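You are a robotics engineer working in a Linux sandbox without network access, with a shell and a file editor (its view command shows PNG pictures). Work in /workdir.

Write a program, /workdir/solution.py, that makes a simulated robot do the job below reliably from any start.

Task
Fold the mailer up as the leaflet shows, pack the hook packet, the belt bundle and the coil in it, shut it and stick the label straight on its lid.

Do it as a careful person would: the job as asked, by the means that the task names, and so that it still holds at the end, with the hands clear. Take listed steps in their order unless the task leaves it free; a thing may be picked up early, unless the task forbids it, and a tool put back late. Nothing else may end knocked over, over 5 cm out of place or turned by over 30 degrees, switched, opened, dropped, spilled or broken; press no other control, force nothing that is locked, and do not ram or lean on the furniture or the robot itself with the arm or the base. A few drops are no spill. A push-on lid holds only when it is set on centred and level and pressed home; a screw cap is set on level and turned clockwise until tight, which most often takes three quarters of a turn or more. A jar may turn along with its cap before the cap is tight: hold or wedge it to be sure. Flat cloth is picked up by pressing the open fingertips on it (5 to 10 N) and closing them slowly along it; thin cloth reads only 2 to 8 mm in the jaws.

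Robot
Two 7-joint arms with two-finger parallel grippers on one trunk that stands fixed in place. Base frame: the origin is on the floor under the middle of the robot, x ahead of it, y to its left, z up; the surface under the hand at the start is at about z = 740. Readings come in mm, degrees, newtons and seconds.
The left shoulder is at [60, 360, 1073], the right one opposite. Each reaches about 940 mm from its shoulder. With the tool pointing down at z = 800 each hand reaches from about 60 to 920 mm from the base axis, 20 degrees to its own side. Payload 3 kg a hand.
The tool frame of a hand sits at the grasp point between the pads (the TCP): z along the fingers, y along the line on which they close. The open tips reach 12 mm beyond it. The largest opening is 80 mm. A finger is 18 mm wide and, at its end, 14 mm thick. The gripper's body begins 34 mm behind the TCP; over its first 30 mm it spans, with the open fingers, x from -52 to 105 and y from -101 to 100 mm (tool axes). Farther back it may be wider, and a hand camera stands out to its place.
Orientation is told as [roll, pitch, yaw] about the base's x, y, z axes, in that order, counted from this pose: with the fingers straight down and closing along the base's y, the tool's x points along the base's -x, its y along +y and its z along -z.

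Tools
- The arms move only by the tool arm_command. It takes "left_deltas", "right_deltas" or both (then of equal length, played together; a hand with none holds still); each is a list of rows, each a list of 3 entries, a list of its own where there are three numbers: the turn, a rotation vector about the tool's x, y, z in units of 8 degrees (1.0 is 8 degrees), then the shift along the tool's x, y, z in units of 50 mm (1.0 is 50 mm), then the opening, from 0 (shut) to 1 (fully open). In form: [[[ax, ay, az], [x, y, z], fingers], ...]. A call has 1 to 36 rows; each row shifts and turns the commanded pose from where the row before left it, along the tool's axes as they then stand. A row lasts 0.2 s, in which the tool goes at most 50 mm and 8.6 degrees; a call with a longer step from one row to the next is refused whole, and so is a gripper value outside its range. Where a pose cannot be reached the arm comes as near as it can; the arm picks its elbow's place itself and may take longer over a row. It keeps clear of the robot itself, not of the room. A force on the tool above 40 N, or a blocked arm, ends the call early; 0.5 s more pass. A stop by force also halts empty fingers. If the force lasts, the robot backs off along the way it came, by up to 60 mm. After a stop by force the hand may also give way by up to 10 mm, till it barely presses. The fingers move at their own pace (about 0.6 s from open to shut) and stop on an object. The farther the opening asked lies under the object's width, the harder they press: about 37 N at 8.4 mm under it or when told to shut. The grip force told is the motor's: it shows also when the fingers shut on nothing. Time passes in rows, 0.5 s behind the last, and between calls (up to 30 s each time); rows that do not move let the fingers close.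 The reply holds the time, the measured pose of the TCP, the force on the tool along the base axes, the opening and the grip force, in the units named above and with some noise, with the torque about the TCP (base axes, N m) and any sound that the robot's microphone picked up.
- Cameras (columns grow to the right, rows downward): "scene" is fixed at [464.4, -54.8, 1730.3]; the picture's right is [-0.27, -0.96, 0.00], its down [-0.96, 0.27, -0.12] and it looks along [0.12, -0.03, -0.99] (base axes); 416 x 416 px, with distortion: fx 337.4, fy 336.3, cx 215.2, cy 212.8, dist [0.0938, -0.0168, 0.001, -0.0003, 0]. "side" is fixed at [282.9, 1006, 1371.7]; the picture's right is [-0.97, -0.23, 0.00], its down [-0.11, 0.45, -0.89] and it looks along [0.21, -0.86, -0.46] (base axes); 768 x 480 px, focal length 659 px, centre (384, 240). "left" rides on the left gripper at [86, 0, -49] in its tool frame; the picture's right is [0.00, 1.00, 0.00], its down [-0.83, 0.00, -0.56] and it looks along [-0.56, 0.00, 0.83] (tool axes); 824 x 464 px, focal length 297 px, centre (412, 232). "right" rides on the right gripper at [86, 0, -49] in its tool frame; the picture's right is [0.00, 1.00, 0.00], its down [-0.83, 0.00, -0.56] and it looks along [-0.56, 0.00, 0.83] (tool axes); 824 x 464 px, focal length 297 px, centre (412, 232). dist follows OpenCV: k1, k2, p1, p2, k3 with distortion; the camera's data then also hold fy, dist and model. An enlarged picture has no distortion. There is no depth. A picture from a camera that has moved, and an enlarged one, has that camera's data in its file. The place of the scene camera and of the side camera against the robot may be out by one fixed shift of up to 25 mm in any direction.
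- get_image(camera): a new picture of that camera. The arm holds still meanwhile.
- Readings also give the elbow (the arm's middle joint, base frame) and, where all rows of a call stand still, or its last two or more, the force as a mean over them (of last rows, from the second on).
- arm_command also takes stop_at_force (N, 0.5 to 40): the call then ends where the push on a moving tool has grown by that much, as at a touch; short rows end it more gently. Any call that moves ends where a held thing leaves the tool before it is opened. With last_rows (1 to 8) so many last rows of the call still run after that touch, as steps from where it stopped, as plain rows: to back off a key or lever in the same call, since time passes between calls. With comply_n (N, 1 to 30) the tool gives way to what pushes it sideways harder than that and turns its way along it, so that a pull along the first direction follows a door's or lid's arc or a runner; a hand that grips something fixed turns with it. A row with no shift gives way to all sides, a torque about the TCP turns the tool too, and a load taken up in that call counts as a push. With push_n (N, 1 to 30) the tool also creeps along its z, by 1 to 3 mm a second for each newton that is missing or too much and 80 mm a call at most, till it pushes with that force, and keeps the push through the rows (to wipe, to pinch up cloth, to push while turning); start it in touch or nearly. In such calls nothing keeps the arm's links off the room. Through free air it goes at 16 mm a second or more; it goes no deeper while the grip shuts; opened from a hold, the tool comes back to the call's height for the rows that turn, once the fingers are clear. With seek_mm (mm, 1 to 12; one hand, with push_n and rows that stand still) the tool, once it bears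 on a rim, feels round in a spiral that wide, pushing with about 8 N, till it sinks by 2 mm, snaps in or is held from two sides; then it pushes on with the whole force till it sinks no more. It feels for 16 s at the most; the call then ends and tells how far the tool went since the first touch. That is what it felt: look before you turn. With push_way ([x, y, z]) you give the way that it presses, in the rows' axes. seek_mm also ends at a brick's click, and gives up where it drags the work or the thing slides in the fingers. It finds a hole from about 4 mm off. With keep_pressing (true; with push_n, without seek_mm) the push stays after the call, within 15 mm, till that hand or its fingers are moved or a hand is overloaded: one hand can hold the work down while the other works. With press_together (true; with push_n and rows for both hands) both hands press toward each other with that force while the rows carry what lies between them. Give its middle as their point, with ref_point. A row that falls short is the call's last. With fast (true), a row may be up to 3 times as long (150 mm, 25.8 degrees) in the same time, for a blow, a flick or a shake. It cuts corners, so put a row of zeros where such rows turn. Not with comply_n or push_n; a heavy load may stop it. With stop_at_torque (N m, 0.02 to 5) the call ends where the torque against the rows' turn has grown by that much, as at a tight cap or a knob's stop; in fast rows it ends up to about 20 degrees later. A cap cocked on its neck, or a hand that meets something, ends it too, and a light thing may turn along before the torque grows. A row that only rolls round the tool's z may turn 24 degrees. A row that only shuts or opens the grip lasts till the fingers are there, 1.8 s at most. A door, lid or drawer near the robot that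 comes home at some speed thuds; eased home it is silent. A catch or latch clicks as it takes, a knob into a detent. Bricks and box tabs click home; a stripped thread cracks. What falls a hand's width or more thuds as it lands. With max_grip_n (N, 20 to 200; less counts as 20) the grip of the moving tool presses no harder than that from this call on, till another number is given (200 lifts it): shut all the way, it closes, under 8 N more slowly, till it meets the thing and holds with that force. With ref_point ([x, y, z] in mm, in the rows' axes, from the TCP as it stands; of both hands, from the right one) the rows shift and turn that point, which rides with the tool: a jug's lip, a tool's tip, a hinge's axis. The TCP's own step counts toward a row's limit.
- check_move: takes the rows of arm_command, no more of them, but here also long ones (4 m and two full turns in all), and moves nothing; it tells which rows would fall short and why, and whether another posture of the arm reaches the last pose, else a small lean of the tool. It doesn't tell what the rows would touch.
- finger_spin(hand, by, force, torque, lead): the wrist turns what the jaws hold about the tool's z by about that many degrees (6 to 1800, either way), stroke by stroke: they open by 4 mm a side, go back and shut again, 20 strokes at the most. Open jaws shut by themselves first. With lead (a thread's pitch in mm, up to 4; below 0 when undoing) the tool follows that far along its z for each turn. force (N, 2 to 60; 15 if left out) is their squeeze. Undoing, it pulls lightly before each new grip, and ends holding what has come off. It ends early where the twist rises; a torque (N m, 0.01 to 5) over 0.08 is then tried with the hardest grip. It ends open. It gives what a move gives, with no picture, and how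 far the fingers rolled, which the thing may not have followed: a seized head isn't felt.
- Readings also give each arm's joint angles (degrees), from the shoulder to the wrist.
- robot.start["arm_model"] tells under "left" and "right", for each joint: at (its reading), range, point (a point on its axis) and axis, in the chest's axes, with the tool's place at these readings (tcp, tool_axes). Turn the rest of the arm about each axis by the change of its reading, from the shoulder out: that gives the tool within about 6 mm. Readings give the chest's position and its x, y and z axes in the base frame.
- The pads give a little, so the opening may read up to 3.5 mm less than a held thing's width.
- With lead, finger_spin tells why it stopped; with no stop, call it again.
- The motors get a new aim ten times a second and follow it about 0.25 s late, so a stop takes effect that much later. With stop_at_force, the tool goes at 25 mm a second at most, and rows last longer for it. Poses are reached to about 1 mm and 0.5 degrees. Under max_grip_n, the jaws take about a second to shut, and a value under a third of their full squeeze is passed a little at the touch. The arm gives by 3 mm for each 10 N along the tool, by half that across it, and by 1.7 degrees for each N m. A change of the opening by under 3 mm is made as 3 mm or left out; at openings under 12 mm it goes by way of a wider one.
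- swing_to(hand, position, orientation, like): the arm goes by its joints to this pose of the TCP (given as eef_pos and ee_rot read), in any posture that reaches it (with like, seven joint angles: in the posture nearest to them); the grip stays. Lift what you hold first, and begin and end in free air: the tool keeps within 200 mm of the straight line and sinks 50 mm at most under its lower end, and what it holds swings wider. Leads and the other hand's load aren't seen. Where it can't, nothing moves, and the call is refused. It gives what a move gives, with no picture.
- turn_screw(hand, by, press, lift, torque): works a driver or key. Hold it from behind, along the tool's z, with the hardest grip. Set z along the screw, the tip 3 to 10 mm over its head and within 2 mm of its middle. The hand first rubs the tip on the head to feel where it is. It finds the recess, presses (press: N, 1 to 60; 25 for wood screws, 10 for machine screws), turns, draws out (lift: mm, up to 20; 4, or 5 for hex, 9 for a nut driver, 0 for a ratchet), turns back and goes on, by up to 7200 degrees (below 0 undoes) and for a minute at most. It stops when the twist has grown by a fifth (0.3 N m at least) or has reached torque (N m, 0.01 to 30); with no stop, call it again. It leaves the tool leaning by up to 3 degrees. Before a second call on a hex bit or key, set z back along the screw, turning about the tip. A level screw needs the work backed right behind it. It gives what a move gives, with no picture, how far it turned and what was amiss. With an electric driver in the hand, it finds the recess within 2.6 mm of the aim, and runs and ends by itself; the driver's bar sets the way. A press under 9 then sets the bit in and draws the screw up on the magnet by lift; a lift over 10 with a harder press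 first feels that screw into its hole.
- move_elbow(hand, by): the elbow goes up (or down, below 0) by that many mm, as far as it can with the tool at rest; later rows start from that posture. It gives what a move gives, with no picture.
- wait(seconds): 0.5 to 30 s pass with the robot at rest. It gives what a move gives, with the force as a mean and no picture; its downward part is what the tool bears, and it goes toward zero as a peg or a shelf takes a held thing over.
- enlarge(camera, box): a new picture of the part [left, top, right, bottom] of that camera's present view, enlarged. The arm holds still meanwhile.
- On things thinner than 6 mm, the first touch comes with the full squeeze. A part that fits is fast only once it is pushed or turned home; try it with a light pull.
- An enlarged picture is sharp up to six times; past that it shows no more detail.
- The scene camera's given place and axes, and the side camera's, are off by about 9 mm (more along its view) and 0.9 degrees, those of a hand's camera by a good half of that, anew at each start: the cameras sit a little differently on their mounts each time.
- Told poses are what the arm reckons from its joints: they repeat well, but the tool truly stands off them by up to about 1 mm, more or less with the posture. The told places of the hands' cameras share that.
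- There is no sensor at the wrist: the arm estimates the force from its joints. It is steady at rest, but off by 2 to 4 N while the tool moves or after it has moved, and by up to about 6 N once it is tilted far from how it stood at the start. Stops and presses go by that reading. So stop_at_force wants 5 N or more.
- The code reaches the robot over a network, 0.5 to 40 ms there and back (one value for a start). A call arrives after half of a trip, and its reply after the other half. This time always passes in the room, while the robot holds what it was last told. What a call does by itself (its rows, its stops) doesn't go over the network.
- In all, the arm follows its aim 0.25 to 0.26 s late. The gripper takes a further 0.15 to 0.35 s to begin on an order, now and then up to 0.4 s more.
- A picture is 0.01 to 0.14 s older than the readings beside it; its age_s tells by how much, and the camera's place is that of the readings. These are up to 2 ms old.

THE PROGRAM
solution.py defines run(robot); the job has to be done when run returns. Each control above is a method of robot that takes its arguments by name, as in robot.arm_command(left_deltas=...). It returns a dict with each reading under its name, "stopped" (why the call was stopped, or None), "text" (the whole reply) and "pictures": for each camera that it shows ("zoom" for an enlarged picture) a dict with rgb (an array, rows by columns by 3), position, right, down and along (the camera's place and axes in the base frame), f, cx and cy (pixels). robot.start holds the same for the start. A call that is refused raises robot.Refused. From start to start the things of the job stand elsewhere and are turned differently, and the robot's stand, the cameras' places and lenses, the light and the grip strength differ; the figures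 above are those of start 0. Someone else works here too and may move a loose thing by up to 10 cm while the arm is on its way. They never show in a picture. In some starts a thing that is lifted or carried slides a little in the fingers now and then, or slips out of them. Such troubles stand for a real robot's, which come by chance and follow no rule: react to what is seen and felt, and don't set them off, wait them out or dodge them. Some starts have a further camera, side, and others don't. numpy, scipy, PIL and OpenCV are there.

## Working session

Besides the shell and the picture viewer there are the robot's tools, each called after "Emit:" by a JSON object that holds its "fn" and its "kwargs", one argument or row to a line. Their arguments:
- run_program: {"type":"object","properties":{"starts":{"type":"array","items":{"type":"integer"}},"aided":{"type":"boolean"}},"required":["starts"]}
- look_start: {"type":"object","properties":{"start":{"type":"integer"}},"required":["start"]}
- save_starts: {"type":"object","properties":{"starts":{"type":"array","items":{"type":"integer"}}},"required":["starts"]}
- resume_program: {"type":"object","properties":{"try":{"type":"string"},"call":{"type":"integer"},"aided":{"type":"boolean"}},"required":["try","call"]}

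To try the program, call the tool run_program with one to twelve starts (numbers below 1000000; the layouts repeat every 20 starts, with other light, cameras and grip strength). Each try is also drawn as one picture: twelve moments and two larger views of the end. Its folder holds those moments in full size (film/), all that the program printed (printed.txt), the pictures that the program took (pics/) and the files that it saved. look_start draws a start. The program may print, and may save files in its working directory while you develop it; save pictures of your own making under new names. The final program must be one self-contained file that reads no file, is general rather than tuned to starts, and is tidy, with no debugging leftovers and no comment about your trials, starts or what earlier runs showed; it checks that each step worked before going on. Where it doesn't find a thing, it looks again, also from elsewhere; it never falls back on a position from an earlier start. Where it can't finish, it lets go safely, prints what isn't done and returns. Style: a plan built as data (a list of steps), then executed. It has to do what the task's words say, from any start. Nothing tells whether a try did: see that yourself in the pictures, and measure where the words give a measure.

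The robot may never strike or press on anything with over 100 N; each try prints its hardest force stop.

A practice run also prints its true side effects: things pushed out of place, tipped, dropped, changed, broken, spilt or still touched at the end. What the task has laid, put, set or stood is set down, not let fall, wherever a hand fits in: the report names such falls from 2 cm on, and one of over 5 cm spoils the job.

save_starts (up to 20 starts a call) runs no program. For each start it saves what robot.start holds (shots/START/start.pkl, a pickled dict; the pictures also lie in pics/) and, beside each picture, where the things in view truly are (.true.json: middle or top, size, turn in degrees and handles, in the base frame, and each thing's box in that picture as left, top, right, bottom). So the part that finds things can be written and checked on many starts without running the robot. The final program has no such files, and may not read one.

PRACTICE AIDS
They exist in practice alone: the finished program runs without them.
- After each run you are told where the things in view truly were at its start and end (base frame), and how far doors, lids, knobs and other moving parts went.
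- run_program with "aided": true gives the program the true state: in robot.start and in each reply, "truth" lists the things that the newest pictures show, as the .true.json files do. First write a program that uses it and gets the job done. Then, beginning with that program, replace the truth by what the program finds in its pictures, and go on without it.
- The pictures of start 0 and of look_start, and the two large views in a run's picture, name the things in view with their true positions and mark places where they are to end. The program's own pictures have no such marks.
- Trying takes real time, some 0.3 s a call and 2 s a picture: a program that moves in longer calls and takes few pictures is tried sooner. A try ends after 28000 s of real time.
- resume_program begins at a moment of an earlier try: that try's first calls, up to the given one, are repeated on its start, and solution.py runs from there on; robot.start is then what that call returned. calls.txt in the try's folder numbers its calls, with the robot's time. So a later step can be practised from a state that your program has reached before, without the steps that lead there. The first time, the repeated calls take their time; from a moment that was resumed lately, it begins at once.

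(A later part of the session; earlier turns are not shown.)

```bash
cd /workdir; ls runs | tail -5; cat src/a_motion.py
```

```text
038_start0
039_start0
040_start0
041_start0
042_start0
"""Folds a die-cut mailer, packs three things in it, shuts it and labels it."""
from dataclasses import dataclass, field, replace

import cv2
import numpy as np
from scipy.optimize import least_squares
from scipy.spatial.transform import Rotation

HANDS = {-1: "left", 1: "right"}
UP = np.array([0.0, 0.0, 1.0])
TIP = 12.0           # the fingertips reach this far beyond the TCP
OPEN = 80.0          # largest opening
TOOL_DOWN = np.diag([-1.0, 1.0, -1.0])
CAMERA_MIDDLE = {-1: 125.0, 1: 235.0}   # middle of the wrist's range, as the heading of the hand camera


class Failed(Exception):
    """A step did not come off."""


# ---------------------------------------------------------------- geometry

def turn(vector):
    """The rotation matrix of a rotation vector in degrees."""
    return Rotation.from_rotvec(np.asarray(vector, float), degrees=True).as_matrix()


def turn_of(matrix):
    return Rotation.from_matrix(matrix).as_rotvec(degrees=True)


def about_x(angle):
    return turn([angle, 0, 0])


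def about_y(angle):
    return turn([0, angle, 0])


def about_z(angle):
    return turn([0, 0, angle])


def ray(angle):
    return np.array([np.cos(np.radians(angle)), np.sin(np.radians(angle))])


def heading(vector):
    return np.degrees(np.arctan2(vector[1], vector[0]))


def wrap(angle, period=360.0):
    return (angle + period / 2) % period - period / 2


def norm(vector):
    return np.linalg.norm(vector, axis=-1)


def tool(camera, lean=0.0, toward=0.0):
    """Tool axes: fingers down, the camera standing out at one heading, the hand's top leaning toward another."""
    return turn([*(lean * ray(toward + 90)), 0]) @ about_z(camera + 180) @ TOOL_DOWN


def split_tool(axes, side):
    """Tool axes as [lean about x, lean about y, camera heading], the heading within that wrist's range."""
    normal = np.cross(UP, -axes[:, 2])
    lean = normal / max(norm(normal), 1e-9) * np.degrees(np.arctan2(norm(normal), -axes[2, 2]))
    camera = heading((turn(lean).T @ axes)[:, 0])
    return np.array([*lean[:2], CAMERA_MIDDLE[side] + wrap(camera - CAMERA_MIDDLE[side])])


def join_tool(parts):
    return turn([*parts[:2], 0]) @ tool(parts[2])


@dataclass
class Way:
    """A waypoint of one hand: TCP, tool axes, opening in mm; what is None stays as it is."""
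    point: np.ndarray = None
    axes: np.ndarray = None
    gap: float = None
    rows: int = 1


@dataclass
class Frame:
    """A place with axes of its own."""
    origin: np.ndarray
    axes: np.ndarray

    @classmethod
    def level(cls, x, y, z, yaw):
        return cls(np.array([x, y, z], float), about_z(yaw))

    @property
    def yaw(self):
        return heading(self.axes[:, 0])

    def point(self, local):
        return np.asarray(local, float) @ self.axes.T + self.origin

    def local(self, point):
        return (np.asarray(point, float) - self.origin) @ self.axes

    def turned(self, rotation, pivot):
        """This frame after a rotation about a point, both told in its own axes."""
        return Frame(self.point(pivot - rotation @ pivot), self.axes @ rotation)

    def way(self, local, axes, gap=None, at=(0, 0, TIP), rows=1):
        """The waypoint that brings the tool's point `at` to a place in this frame."""
        axes = self.axes @ axes
        return Way(self.point(local) - axes @ np.asarray(at, float), axes, gap, rows)


# ---------------------------------------------------------------- arms

def eased(length, top, gentle):
    """Shares of a stretch for its rows: short steps at both ends, none over `top`."""
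    count = 1
    while True:
        rank = np.minimum(np.arange(count) + 1.4, np.arange(count)[::-1] + 1.0)
        steps = np.minimum(top, gentle * rank ** 1.2)
        if steps.sum() >= length:
            return np.cumsum(steps) / steps.sum()
        count += 1


class Arms:
    """Moves the hands through waypoints given in the base frame. A side is -1 (left) or 1 (right)."""

    def __init__(self, robot):
        self.robot = robot
        self.last = dict(robot.start)
        self.aim = {side: self.pose(side) for side in HANDS}
        self.gap = {side: min(OPEN, self.width(side)) for side in HANDS}

    def note(self, reply):
        self.last.update(reply)
        return reply

    def read(self, side, name):
        return np.array(self.last[f"{HANDS[side]}_{name}"], float)

    def pose(self, side):
        axes = Rotation.from_euler("xyz", self.read(side, "ee_rot"), degrees=True).as_matrix()
        return self.read(side, "eef_pos"), axes @ TOOL_DOWN

    def tip(self, side):
        point, axes = self.pose(side)
        return point + TIP * axes[:, 2]

    def width(self, side):
        return float(self.read(side, "width"))

    def miss(self, side):
        """How far the hand stands from its aim, in mm; a degree counts as a millimetre."""
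        (point, axes), (aim, aim_axes) = self.pose(side), self.aim[side]
        return max(norm(point - aim), norm(turn_of(axes.T @ aim_axes)))

    def poses(self, paths):
        """The (TCP, axes, opening) of each row for each hand; the hands reach their n-th waypoints together."""
        now = {side: (*self.aim[side], self.gap[side]) for side in paths}
        rows = {side: [] for side in paths}
        for index in range(max(map(len, paths.values()))):
            legs, length, least = {}, 0.0, 1
            for side, path in paths.items():
                way = path[index] if index < len(path) else Way()
                point, axes, gap = now[side]
                now[side] = tuple(old if new is None else new
                                  for old, new in zip(now[side], (way.point, way.axes, way.gap)))
                parts = split_tool(axes, side)
                change = split_tool(now[side][1], side) - parts
                legs[side] = (point, now[side][0] - point, parts, change)
                length = max(length, norm(legs[side][1]), 5.6 * np.hypot(norm(change[:2]), change[2]))
                least = max(least, way.rows)
            shares = eased(length, 40.0, 12.0)
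            if len(shares) < least:
                shares = np.arange(1, least + 1) / least
            for side, (point, shift, parts, change) in legs.items():
                rows[side] += [(point + k * shift, join_tool(parts + k * change), now[side][2]) for k in shares]
        return rows

    def send(self, paths, **options):
        """Plays the paths; gives the reason if a call was stopped."""
        rows = self.poses(paths)
        for first in range(0, len(next(iter(rows.values()))), 36):
            deltas = {}
            for side in rows:
                deltas[f"{HANDS[side]}_deltas"] = listed = []
                for point, axes, gap in rows[side][first:first + 36]:
                    before, before_axes = self.aim[side]
                    listed.append([(turn_of(before_axes.T @ axes) / 8).tolist(),
                                   (before_axes.T @ (point - before) / 50).tolist(),
                                   float(np.clip(gap / OPEN, 0, 1))])
                    self.aim[side], self.gap[side] = (point, axes), gap
            stopped = self.note(self.robot.arm_command(**deltas, **options))["stopped"]
            if stopped or "push_n" in options:
                for side in rows:
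                    self.aim[side] = self.pose(side)
            if stopped:
                return stopped
        return None

    def work(self, paths, **options):
        """A move that touches things on its way, but is not meant to be stopped."""
        stopped = self.send(paths, **options)
        if stopped:
            raise Failed(stopped)

    def travel(self, paths):
        """A move that ends in free air, where the hands have to arrive."""
        self.work(paths)
        goals = {side: Way(*self.aim[side]) for side in paths}
        for attempt in range(3):
            late = [side for side in paths if self.miss(side) > 1.5]
            if not late:
                return
            if attempt:
                self.aim.update({side: self.pose(side) for side in late})
            self.work({side: [goals[side], Way()] for side in late})
        if any(self.miss(side) > 4 for side in paths):
            raise Failed("a hand did not get where it was sent")

    def press(self, side, force, keep=True):
        """Presses along the fingers, starting from just above the surface."""
        self.work({side: [Way(rows=6)]}, push_n=force, keep_pressing=keep)

    def wait(self, seconds):
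        self.note(self.robot.wait(seconds=seconds))

    def picture(self, camera, box=None):
        if box is None:
            return self.note(self.robot.get_image(camera=camera))["pictures"][camera]
        return self.note(self.robot.enlarge(camera=camera, box=[int(v) for v in box]))["pictures"]["zoom"]
```

```bash
cd /workdir; cat src/b_model.py; cat dev/lib2.py; cat dev/e2.py; cat dev/e3.py; cat dev/mk.sh; cat dev/tile.py
```

```text
# ---------------------------------------------------------------- the mailer

CARD = 3.0
HALF_DEPTH = 54.0    # from the middle of the base to the creases of the front and back walls
WALL = 69.0


def both_halves(points):
    """The outline that is made of these points and their mirror images across the middle line."""
    return points + [(-u, v) for u, v in points[::-1]]


def panels():
    """Each panel of the flat blank as (parent, heading away from its crease, the crease's distance, outline).

    The mailer's frame has its origin under the middle of the base, u to the right and v toward the lid."""
    corner = [(67.5 + 20 * np.cos(a), 271 + 20 * np.sin(a)) for a in np.radians([0, 22, 45, 68, 90])]
    notch = [(11 * np.cos(a), -122 + 11 * np.sin(a)) for a in np.radians([0, 35, 70])]
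    ear = [(100, 58), (150, 58), (150, 105), (125, 119), (100, 121)]
    table = {
        "base": (None, 0, 0, both_halves([(103, -54), (103, 54)])),
        "front": ("base", -90, 54, both_halves([(100, -54), (100, -122)] + notch)),
        "back": ("base", 90, 54, both_halves([(100, 54), (100, 123)])),
        "lid": ("back", 90, 123, both_halves([(92, 123), (92, 228)])),
        "flap": ("lid", 90, 228, both_halves([(87.5, 228)] + corner)),
    }
    for side in HANDS:
        for name, parent, reach, outline in [
            ("wing", "lid", 92, [(92, 127), (112, 135), (133, 149), (152, 171), (152, 202), (92, 223)]),
            ("front ear", "front", 100, [(u, -v) for u, v in ear]),
            ("back ear", "back", 100, ear),
            ("outer", "base", 103, [(103, -55.5), (172, -55.5), (172, 55.5), (103, 55.5)]),
            ("top", ("outer", side), 172, [(172, -51), (179, -51), (179, 51), (172, 51)]),
            ("inner", ("top", side), 179, [(179, -51), (247.5, -48), (247.5, 48), (179, 51)]),
        ]:
            table[name, side] = (parent, 90 - 90 * side, reach, [(side * u, v) for u, v in outline])
    return table


PANELS = panels()


def folded(panel, folds):
    """Rotation and shift that take a panel's points from the flat blank to where these folds put them."""
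    parent, outward, reach, _ = PANELS[panel]
    if parent is None:
        return np.eye(3), np.zeros(3)
    rotation, shift = folded(parent, folds)
    crease = np.array([*(reach * ray(outward)), CARD / 2])
    own = turn([*(folds.get(panel, 0.0) * ray(outward - 90)), 0])
    return rotation @ own, rotation @ (crease - own @ crease) + shift


def panel_point(panel, flat, folds):
    """Where a point (u, v, height over the middle of the card) of a panel lies in the mailer's frame."""
    rotation, shift = folded(panel, folds)
    return (np.asarray(flat, float) + [0, 0, CARD / 2]) @ rotation.T + shift


def pinch(panel, flat, inward, camera, folds):
    """Fingertip place and tool axes of a pinch on a panel; the headings are those in the flat blank."""
    x, z = np.array([*ray(camera), 0]), np.array([*ray(inward), 0])
    return panel_point(panel, [*flat, 0], folds), folded(panel, folds)[0] @ np.column_stack([x, np.cross(z, x), z])
import json
from PIL import Image
START=0
L,R=-1,1
def project(c,P):
    P=np.asarray(P,float)-c['position']; z=P@c['along']; x=P@c['right']/z; y=P@c['down']/z
    if 'dist' in c:
        k1,k2,p1,p2,k3=c['dist']; r=x*x+y*y; k=1+k1*r+k2*r*r+k3*r**3
        x,y=x*k+2*p1*x*y+p2*(r+2*x*x), y*k+p1*(r+2*y*y)+2*p2*x*y
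    return np.stack([c['cx']+c['f']*x,c['cy']+c.get('fy',c['f'])*y],-1)
def zoom(a,cam,name,P,r):
    c={k:(np.array(v) if isinstance(v,list) else v) for k,v in json.load(open('/workdir/shots/%d/pics/000_%s.json'%(START,cam))).items()}
    q=project(c,P); d=r*c['f']/np.dot(P-c['position'],c['along']); W,H=(416,416) if cam=='scene' else (768,480)
    k=W/H
    Image.fromarray(a.picture(cam,[max(0,q[0]-d*k),max(0,q[1]-d),min(W,q[0]+d*k),min(H,q[1]+d)])['rgb']).save(name+'.png')
def snap(a,cam,name): Image.fromarray(a.picture(cam)['rgb']).save(name+'.png')
def truth(a): return {t['name']:t for t in a.last.get('truth',[]) or []}
def trueF(a):
    T=truth(a); m=T['mailer']; yaw=m['yaw']
    ys=[heading(t['axis']) for n,t in T.items() if 'axis' in t and n.split()[-2:] in (['outer','wall'],['front','wall'],['back','wall'])]
    if ys: yaw=yaw+np.mean([np.clip(wrap(y-yaw,90),-.5,.5) for y in ys])
    return Frame.level(m['centre'][0],m['centre'][1],740.4,yaw)
def st(a,tag='',side=None,F=None):
    T=truth(a); m=T.get('mailer',{}); o='%5.1f %s'%(a.last['time'],tag)
    for s in ([] if side is None else [side] if side else [L,R]):
        o+=' F%s w%.1f'%(np.round(a.read(s,'contact_force')).astype(int).tolist(),a.width(s))
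        if F: o+=' tip%s err%s'%(F.local(a.tip(s)).round(1).tolist(),(F.local(a.pose(s)[0])-F.local(a.aim[s][0])).round(1).tolist())
    snd=[l for l in a.last['text'].split('\n') if 'sound' in l or 'heard' in l or 'click' in l]
    print(o,'>',[int(x) for x in m.get('centre',[])],m.get('yaw'),m.get('tilt') or '',' '.join('%s=%.0f'%(''.join(w[0] for w in n.split()[1:]) if n!='mailer lid' else 'lid',t['now']) for n,t in sorted(T.items()) if 'now' in t and abs(t['now'])>1.5),*snd)
def hold(a,s,F,pt,T,g,n=28):
    a.travel({s:[F.way((*pt,110),T,g),F.way((*pt,7),T)]}); a.work({s:[F.way((*pt,-3),T,rows=3)]}); a.press(s,n)
def run(robot):
    try: exp(Arms(robot))
    except Failed as f: print('FAILED',f)

def check(a,paths):
    rows=a.poses(paths); aim=dict(a.aim); d={}
    for side in rows:
        d[HANDS[side]+'_deltas']=l=[]; rr=rows[side]; k=max(1,-(-len(rr)//34))
        for p,ax,g in rr[k-1::k]+[rr[-1]]:
            b,ba=aim[side]; l.append([(turn_of(ba.T@ax)/8).tolist(),(ba.T@(p-b)/50).tolist(),g/80]); aim[side]=(p,ax)
    print('CHECK',a.robot.check_move(**d)['text'][:500])
def joints(a): print('   J',[a.read(s,'joint angles').round().astype(int).tolist() for s in HANDS])
def prise(a,F):
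    stop=lambda d,z: F.way((-106,222+d,z),tool(-90,6,-90),0,at=(9,0,TIP))
    def P(first,second,rows=1):
        (x1,z1),(x2,z2)=first,second
        axes=about_z(-np.degrees(np.arctan((x2-x1)/44)))@about_y(-np.degrees(np.arctan((z2-z1)/44)))@tool(-90)
        return F.way((0,-122+(x1+x2)/2,(z1+z2)/2),axes,30,at=(-9,0,TIP),rows=rows)
    def arc(t,push,rows=3):
        x,z=176*(1-np.cos(np.radians(t)))+push,176*np.sin(np.radians(t))-15
        return P((x-8,z),(x,z),rows)
    a.travel({R:[P((-9,110),(-17,110))],L:[stop(8,110)]})
    a.travel({R:[P((-7,4),(-15,4))],L:[stop(8,4)]}); joints(a)
    a.work({R:[P((-5,-.3),(-13,-.3),5)],L:[stop(6,-1)]})
    a.work({R:[P((3,-.3),(-5,-.3),5)],L:[stop(-3,-1)]}); st(a,'touch',0,F)
    for q in [P((4,21),(-4,21),3),P((4,21),(-4,6),2),P((4.5,21),(4.5,6),2),P((-4,21),(4.5,6),2)]:
        a.work({R:[q]}); st(a,'step',R,F)
    for t in (12,20,30,40,50,60,70,78):
        a.work({R:[arc(t,np.interp(t,[12,30,60],[4,5,3]))]}); st(a,t,0,F)
    a.wait(7); st(a,'held',0,F); joints(a)
    for t in (65,55,47,40): a.work({R:[arc(t,0)]}); st(a,t,R,F)
    a.travel({R:[arc(40,-40),P((0,200),(0,200))],L:[stop(8,5),stop(8,130)]}); st(a,'rest')
    zoom(a,'side','a',F.point((0,60,60)),200)
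def backwall(a,F):
    A=lambda G,t,gap,back=0,rows=1: G.way(*pinch('front',(-40,-102),90,0,{'front':t}),gap,at=(0,0,TIP+back),rows=rows)
    def B(G,b,l,w,gap,back=0,rows=1,bias=0):
        p,ax=pinch(('wing',L),(-129,185),-25,-115,{'back':b,'lid':l,('wing',L):w})
        return G.way(p-bias*np.array([0,*ray(b)]),ax,gap,at=(0,0,TIP+back),rows=rows)
    G=F.turned(about_y(12),np.array([175,0,0])); H=Frame(G.origin-[0,0,12],G.axes); FB=F
    a.travel({L:[F.way((-260,100,200),tool(-110),60)],R:[F.way((50,-80,200),tool(0),60)]})
    a.travel({L:[B(H,0,0,20,80,90)],R:[A(F,50,60,80)]}); st(a,'pre',0,F); joints(a)
    a.travel({R:[A(F,50,60)]}); st(a,'in',R,F)
    a.work({R:[A(F,50,20,rows=3),A(F,50,0,rows=5)]}); st(a,'pinch',R,F)
    a.work({R:[A(G,50,0,rows=6)]}); st(a,'rolled',R,F)
    zoom(a,'side','a',F.point((0,80,50)),200); a.travel({L:[B(H,0,0,20,80)]}); a.work({L:[B(H,0,0,20,20,rows=3),B(H,0,0,20,0,rows=5)]}); st(a,'pinch',0,F)
    a.work({L:[B(FB,30,0,25,0,rows=8,bias=5)],R:[A(F,50,0)]}); st(a,'30',0,F)
    path=[(45,0,12),(60,0,0),(75,0,0),(90,0,0),(105,-10,0),(120,-22,0),(130,-33,0),(137,-40,0)]
    for q in path:
        a.work({L:[B(FB,*q,0,rows=3,bias=3)]}); st(a,q,L)
    joints(a); zoom(a,'side','b',F.point((0,30,80)),200)
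    a.wait(10)
    a.work({L:[B(FB,*q,0,rows=2) for q in [(120,-36,0),(100,-30,0),(83,-25,0)]]}); st(a,'back',0,F)
    a.work({L:[B(FB,83,-25,0,30,rows=4)]}); a.travel({L:[B(FB,83,-25,0,30,60)]}); st(a,'free')
    zoom(a,'side','c',F.point((0,30,80)),200)
#!/bin/bash
# usage: mk.sh lib...  (experiment on stdin)
cd /workdir; cat "$@" - > solution.py; python3 -c "import ast;ast.parse(open('solution.py').read())"
import sys,glob,numpy as np
from PIL import Image
# tile.py cols width names... (names inside the newest run, or paths)
import os
run=os.environ.get('RUN') or sorted(glob.glob('/workdir/runs/*'),key=os.path.getmtime)[-1]
cols=int(sys.argv[1]); w=int(sys.argv[2]); fs=[]
for n in sys.argv[3:]:
    fs+= sorted(glob.glob(n)) if n.startswith('/') else sorted(glob.glob(f'{run}/{n}.png'))
from PIL import ImageDraw
ims=[]
for f in fs:
    i=Image.open(f).convert('RGB'); i=i.resize((w,int(i.height*w/i.width)),Image.LANCZOS); ImageDraw.Draw(i).text((3,3),os.path.basename(f)[:-4],fill=(255,0,0)); ims.append(i)
rows=[ims[i:i+cols] for i in range(0,len(ims),cols)]
H=[max(i.height for i in r) for r in rows]
o=Image.new('RGB',(cols*w,sum(H)))
for k,r in enumerate(rows):
    for j,i in enumerate(r): o.paste(i,(j*w,sum(H[:k])))
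o.save('/workdir/dev/t.png'); print(run,len(fs),o.size)
```

Emit:
{"fn": "resume_program", "kwargs": {
  "try": "runs/036_start0",
  "call": 5,
  "aided": true
}}

```text
start 0: the program ran to its end; ended at 46 s after 25 calls; force stops 0; side effects: none; picture: runs/043_start0/film.png
truly, at the start (base frame, mm): mailer middle [458.0, -29.0, 741.0], turned -102.0 degrees; hook packet middle [670.0, 162.0, 748.0], turned -180.0 degrees; mailer inside top [462.0, -30.0, 743.0], turned -102.0 degrees; belt bundle middle [433.0, 276.0, 748.0], turned 98.0 degrees; coil middle [629.0, 254.0, 748.0], turned -105.0 degrees; label middle [618.0, -351.0, 815.0], turned -90.0 degrees; mailer left inner wall middle [501.0, 179.0, 741.0], turned to 0.0 degrees (shut 90.0, open 0.0); mailer right back ear middle [518.0, -168.0, 741.0], turned to 0.0 degrees (shut 90.0, open 0.0); mailer right wall top middle [422.0, -202.0, 741.0], turned to 0.0 degrees (shut 90.0, open 0.0); mailer right outer wall middle [430.0, -164.0, 741.0], turned to -0.0 degrees (shut 90.0, open 0.0); mailer left wall top middle [494.0, 143.0, 741.0], turned to 0.0 degrees (shut 90.0, open 0.0); mailer right inner wall middle [414.0, -238.0, 741.0], turned to 0.0 degrees (shut 90.0, open 0.0); mailer right lid wing middle [605.0, -180.0, 741.0], turned to 0.0 degrees (shut 90.0, open 0.0); mailer left outer wall middle [486.0, 106.0, 741.0], turned to -0.0 degrees (shut 90.0, open 0.0); mailer right front ear middle [347.0, -133.0, 741.0], turned to -0.0 degrees (shut 90.0, open 0.0); mailer left front ear middle [398.0, 110.0, 741.0], turned to -0.0 degrees (shut 90.0, open 0.0)
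truly, at the end (base frame, mm): mailer middle [475.0, -1.0, 741.0], turned -91.0 degrees; hook packet middle [670.0, 170.0, 748.0], turned 179.0 degrees; mailer inside top [479.0, -1.0, 743.0], turned -91.0 degrees; belt bundle middle [433.0, 276.0, 748.0], turned 98.0 degrees; coil middle [629.0, 254.0, 748.0], turned -105.0 degrees; label middle [618.0, -351.0, 815.0], turned -90.0 degrees; mailer left lid wing middle [651.0, 114.0, 742.0], turned to 0.3 degrees (shut 90.0, open 0.0); mailer tuck flap middle [733.0, -4.0, 742.0], turned to 0.0 degrees (shut 90.0, open 0.0); mailer lid middle [650.0, -3.0, 742.0], turned to -0.0 degrees (shut 90.0, open 0.0); mailer left back ear middle [563.0, 122.0, 742.0], turned to 0.0 degrees (shut 90.0, open 0.0); mailer front wall middle [386.0, 0.0, 742.0], turned to 0.5 degrees (shut 90.0, open 0.0); mailer back wall middle [563.0, -2.0, 742.0], turned to 0.0 degrees (shut 90.0, open 0.0); mailer left front ear middle [389.0, 124.0, 742.0], turned to 0.1 degrees (shut 90.0, open 0.0); mailer right front ear middle [386.0, -124.0, 742.0], turned to 0.0 degrees (shut 90.0, open 0.0); mailer right lid wing middle [648.0, -121.0, 742.0], turned to 0.0 degrees (shut 90.0, open 0.0); mailer left outer wall middle [476.0, 137.0, 742.0], turned to 0.0 degrees (shut 90.0, open 0.0)
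truly, parts that move: mailer left inner wall turns from 90 (shut) to 0 (open) degrees: 0 at the start, 0 to 0 on the way, -0 at the end; mailer right back ear turns from 90 (shut) to 0 (open) degrees: 0 at the start, 0 to 0.1 on the way, 0.1 at the end; mailer right wall top turns from 90 (shut) to 0 (open) degrees: 0 at the start, 0 to 0 on the way, 0 at the end; mailer right outer wall turns from 90 (shut) to 0 (open) degrees: -0 at the start, -0 to -0 on the way, 0 at the end; mailer left wall top turns from 90 (shut) to 0 (open) degrees: 0 at the start, 0 to 0 on the way, 0 at the end; mailer right inner wall turns from 90 (shut) to 0 (open) degrees: 0 at the start, 0 to 0 on the way, -0 at the end; mailer right lid wing turns from 90 (shut) to 0 (open) degrees: 0 at the start, 0 to 0 on the way, 0 at the end; mailer left outer wall turns from 90 (shut) to 0 (open) degrees: -0 at the start, -0 to -0 on the way, 0 at the end
42, -24, 13, 62]]
 15.4 touch F[8, 2, 3] w0.0 tip[-107.9, 231.2, 1.0] err[-1.9, 3.2, 1.0] F[-8, 0, 1] w30.1 tip[2.2, -133.3, -0.4] err[0.5, -1.4, -0.1] > [478, -1, 742] -90.0  
 16.5 step F[-6, 0, 0] w30.1 tip[2.0, -131.8, 19.6] err[0.4, -0.9, -1.4] > [479, -1, 750] -91.0 5 bw=2 lid=3
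 18.0 step F[-8, -1, 1] w30.1 tip[1.5, -133.3, 12.6] err[-0.1, -2.4, -0.9] > [478, 0, 742] -91.0 1 
 19.4 step F[-8, -2, 0] w30.4 tip[0.0, -128.4, 12.3] err[-0.0, -1.8, -1.2] > [478, -1, 742] -90.0  
 20.7 step F[0, 1, -1] w29.9 tip[-2.2, -130.3, 13.2] err[-0.5, 0.2, -0.3] > [475, -1, 742] -91.0  
 22.2 12 F[4, 1, 3] w0.0 tip[-107.5, 229.5, 1.1] err[-1.5, 1.5, 1.1] F[0, 1, -1] w29.9 tip[-2.5, -126.1, 21.8] err[-0.8, 0.9, 0.2] > [475, -1, 742] -91.0  
 23.4 20 F[3, 2, 4] w0.0 tip[-107.5, 229.4, 1.1] err[-1.5, 1.4, 1.1] F[0, 0, -1] w29.9 tip[-1.7, -119.7, 44.6] err[-0.0, 0.1, -0.6] > [475, -1, 741] -91.0  
 24.5 30 F[3, 2, 4] w0.0 tip[-107.5, 229.4, 1.1] err[-1.5, 1.4, 1.1] F[-2, 1, 0] w29.9 tip[-1.8, -105.5, 73.3] err[-0.1, 0.7, 0.3] > [475, -1, 741] -91.0  
 25.6 40 F[3, 2, 4] w0.0 tip[-107.5, 229.4, 1.1] err[-1.5, 1.4, 1.1] F[0, 2, 0] w29.9 tip[-1.4, -88.6, 98.3] err[0.3, 0.6, 0.2] > [475, -1, 741] -91.0  
 26.7 50 F[2, 2, 4] w0.0 tip[-107.4, 229.4, 1.1] err[-1.4, 1.4, 1.1] F[-1, 1, 0] w29.9 tip[-1.6, -67.5, 119.5] err[0.0, 0.7, -0.3] > [475, -1, 741] -91.0  
 27.9 60 F[2, 2, 4] w0.0 tip[-107.4, 229.4, 1.1] err[-1.4, 1.4, 1.1] F[1, 1, -1] w29.9 tip[-1.9, -43.3, 137.0] err[-0.3, 0.5, -0.4] > [475, -1, 741] -91.0  
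 29.0 70 F[2, 2, 4] w0.0 tip[-107.4, 229.4, 1.1] err[-1.4, 1.4, 1.1] F[0, 1, -2] w29.9 tip[-1.7, -23.1, 146.3] err[-0.0, -7.1, -4.1] > [475, -1, 741] -91.0  
 29.7 78 F[2, 2, 4] w0.0 tip[-107.4, 229.4, 1.1] err[-1.4, 1.4, 1.1] F[0, 1, -2] w29.9 tip[-1.7, -23.2, 146.2] err[-0.1, -30.8, -11.0] > [475, -1, 741] -91.0  
 37.2 held F[2, 2, 4] w0.0 tip[-107.4, 229.4, 1.1] err[-1.4, 1.4, 1.1] F[0, 1, -1] w29.9 tip[-1.7, -23.2, 146.3] err[-0.1, -30.8, -10.9] > [475, -1, 741] -91.0  
   J [[18, 50, 4, 94, -10, 31, 28], [42, 12, 1, 131, -1, 36, 54]]
 38.4 65 F[0, 1, 0] w29.9 tip[-1.8, -64.0, 134.5] err[-0.1, -30.8, -10.0] > [475, -1, 741] -91.0  
 39.5 55 F[0, 0, -1] w29.9 tip[-2.0, -89.9, 118.7] err[-0.4, -30.1, -10.5] > [475, -1, 741] -91.0  
 40.6 47 F[0, 1, 0] w29.9 tip[-2.0, -109.5, 102.8] err[-0.4, -30.6, -10.9] > [475, -1, 741] -91.0  
 41.8 40 F[1, 0, 0] w29.9 tip[-2.5, -124.5, 87.0] err[-0.9, -30.9, -11.1] > [475, -1, 741] -91.0  
 46.2 rest > [475, -1, 741] -91.0
```

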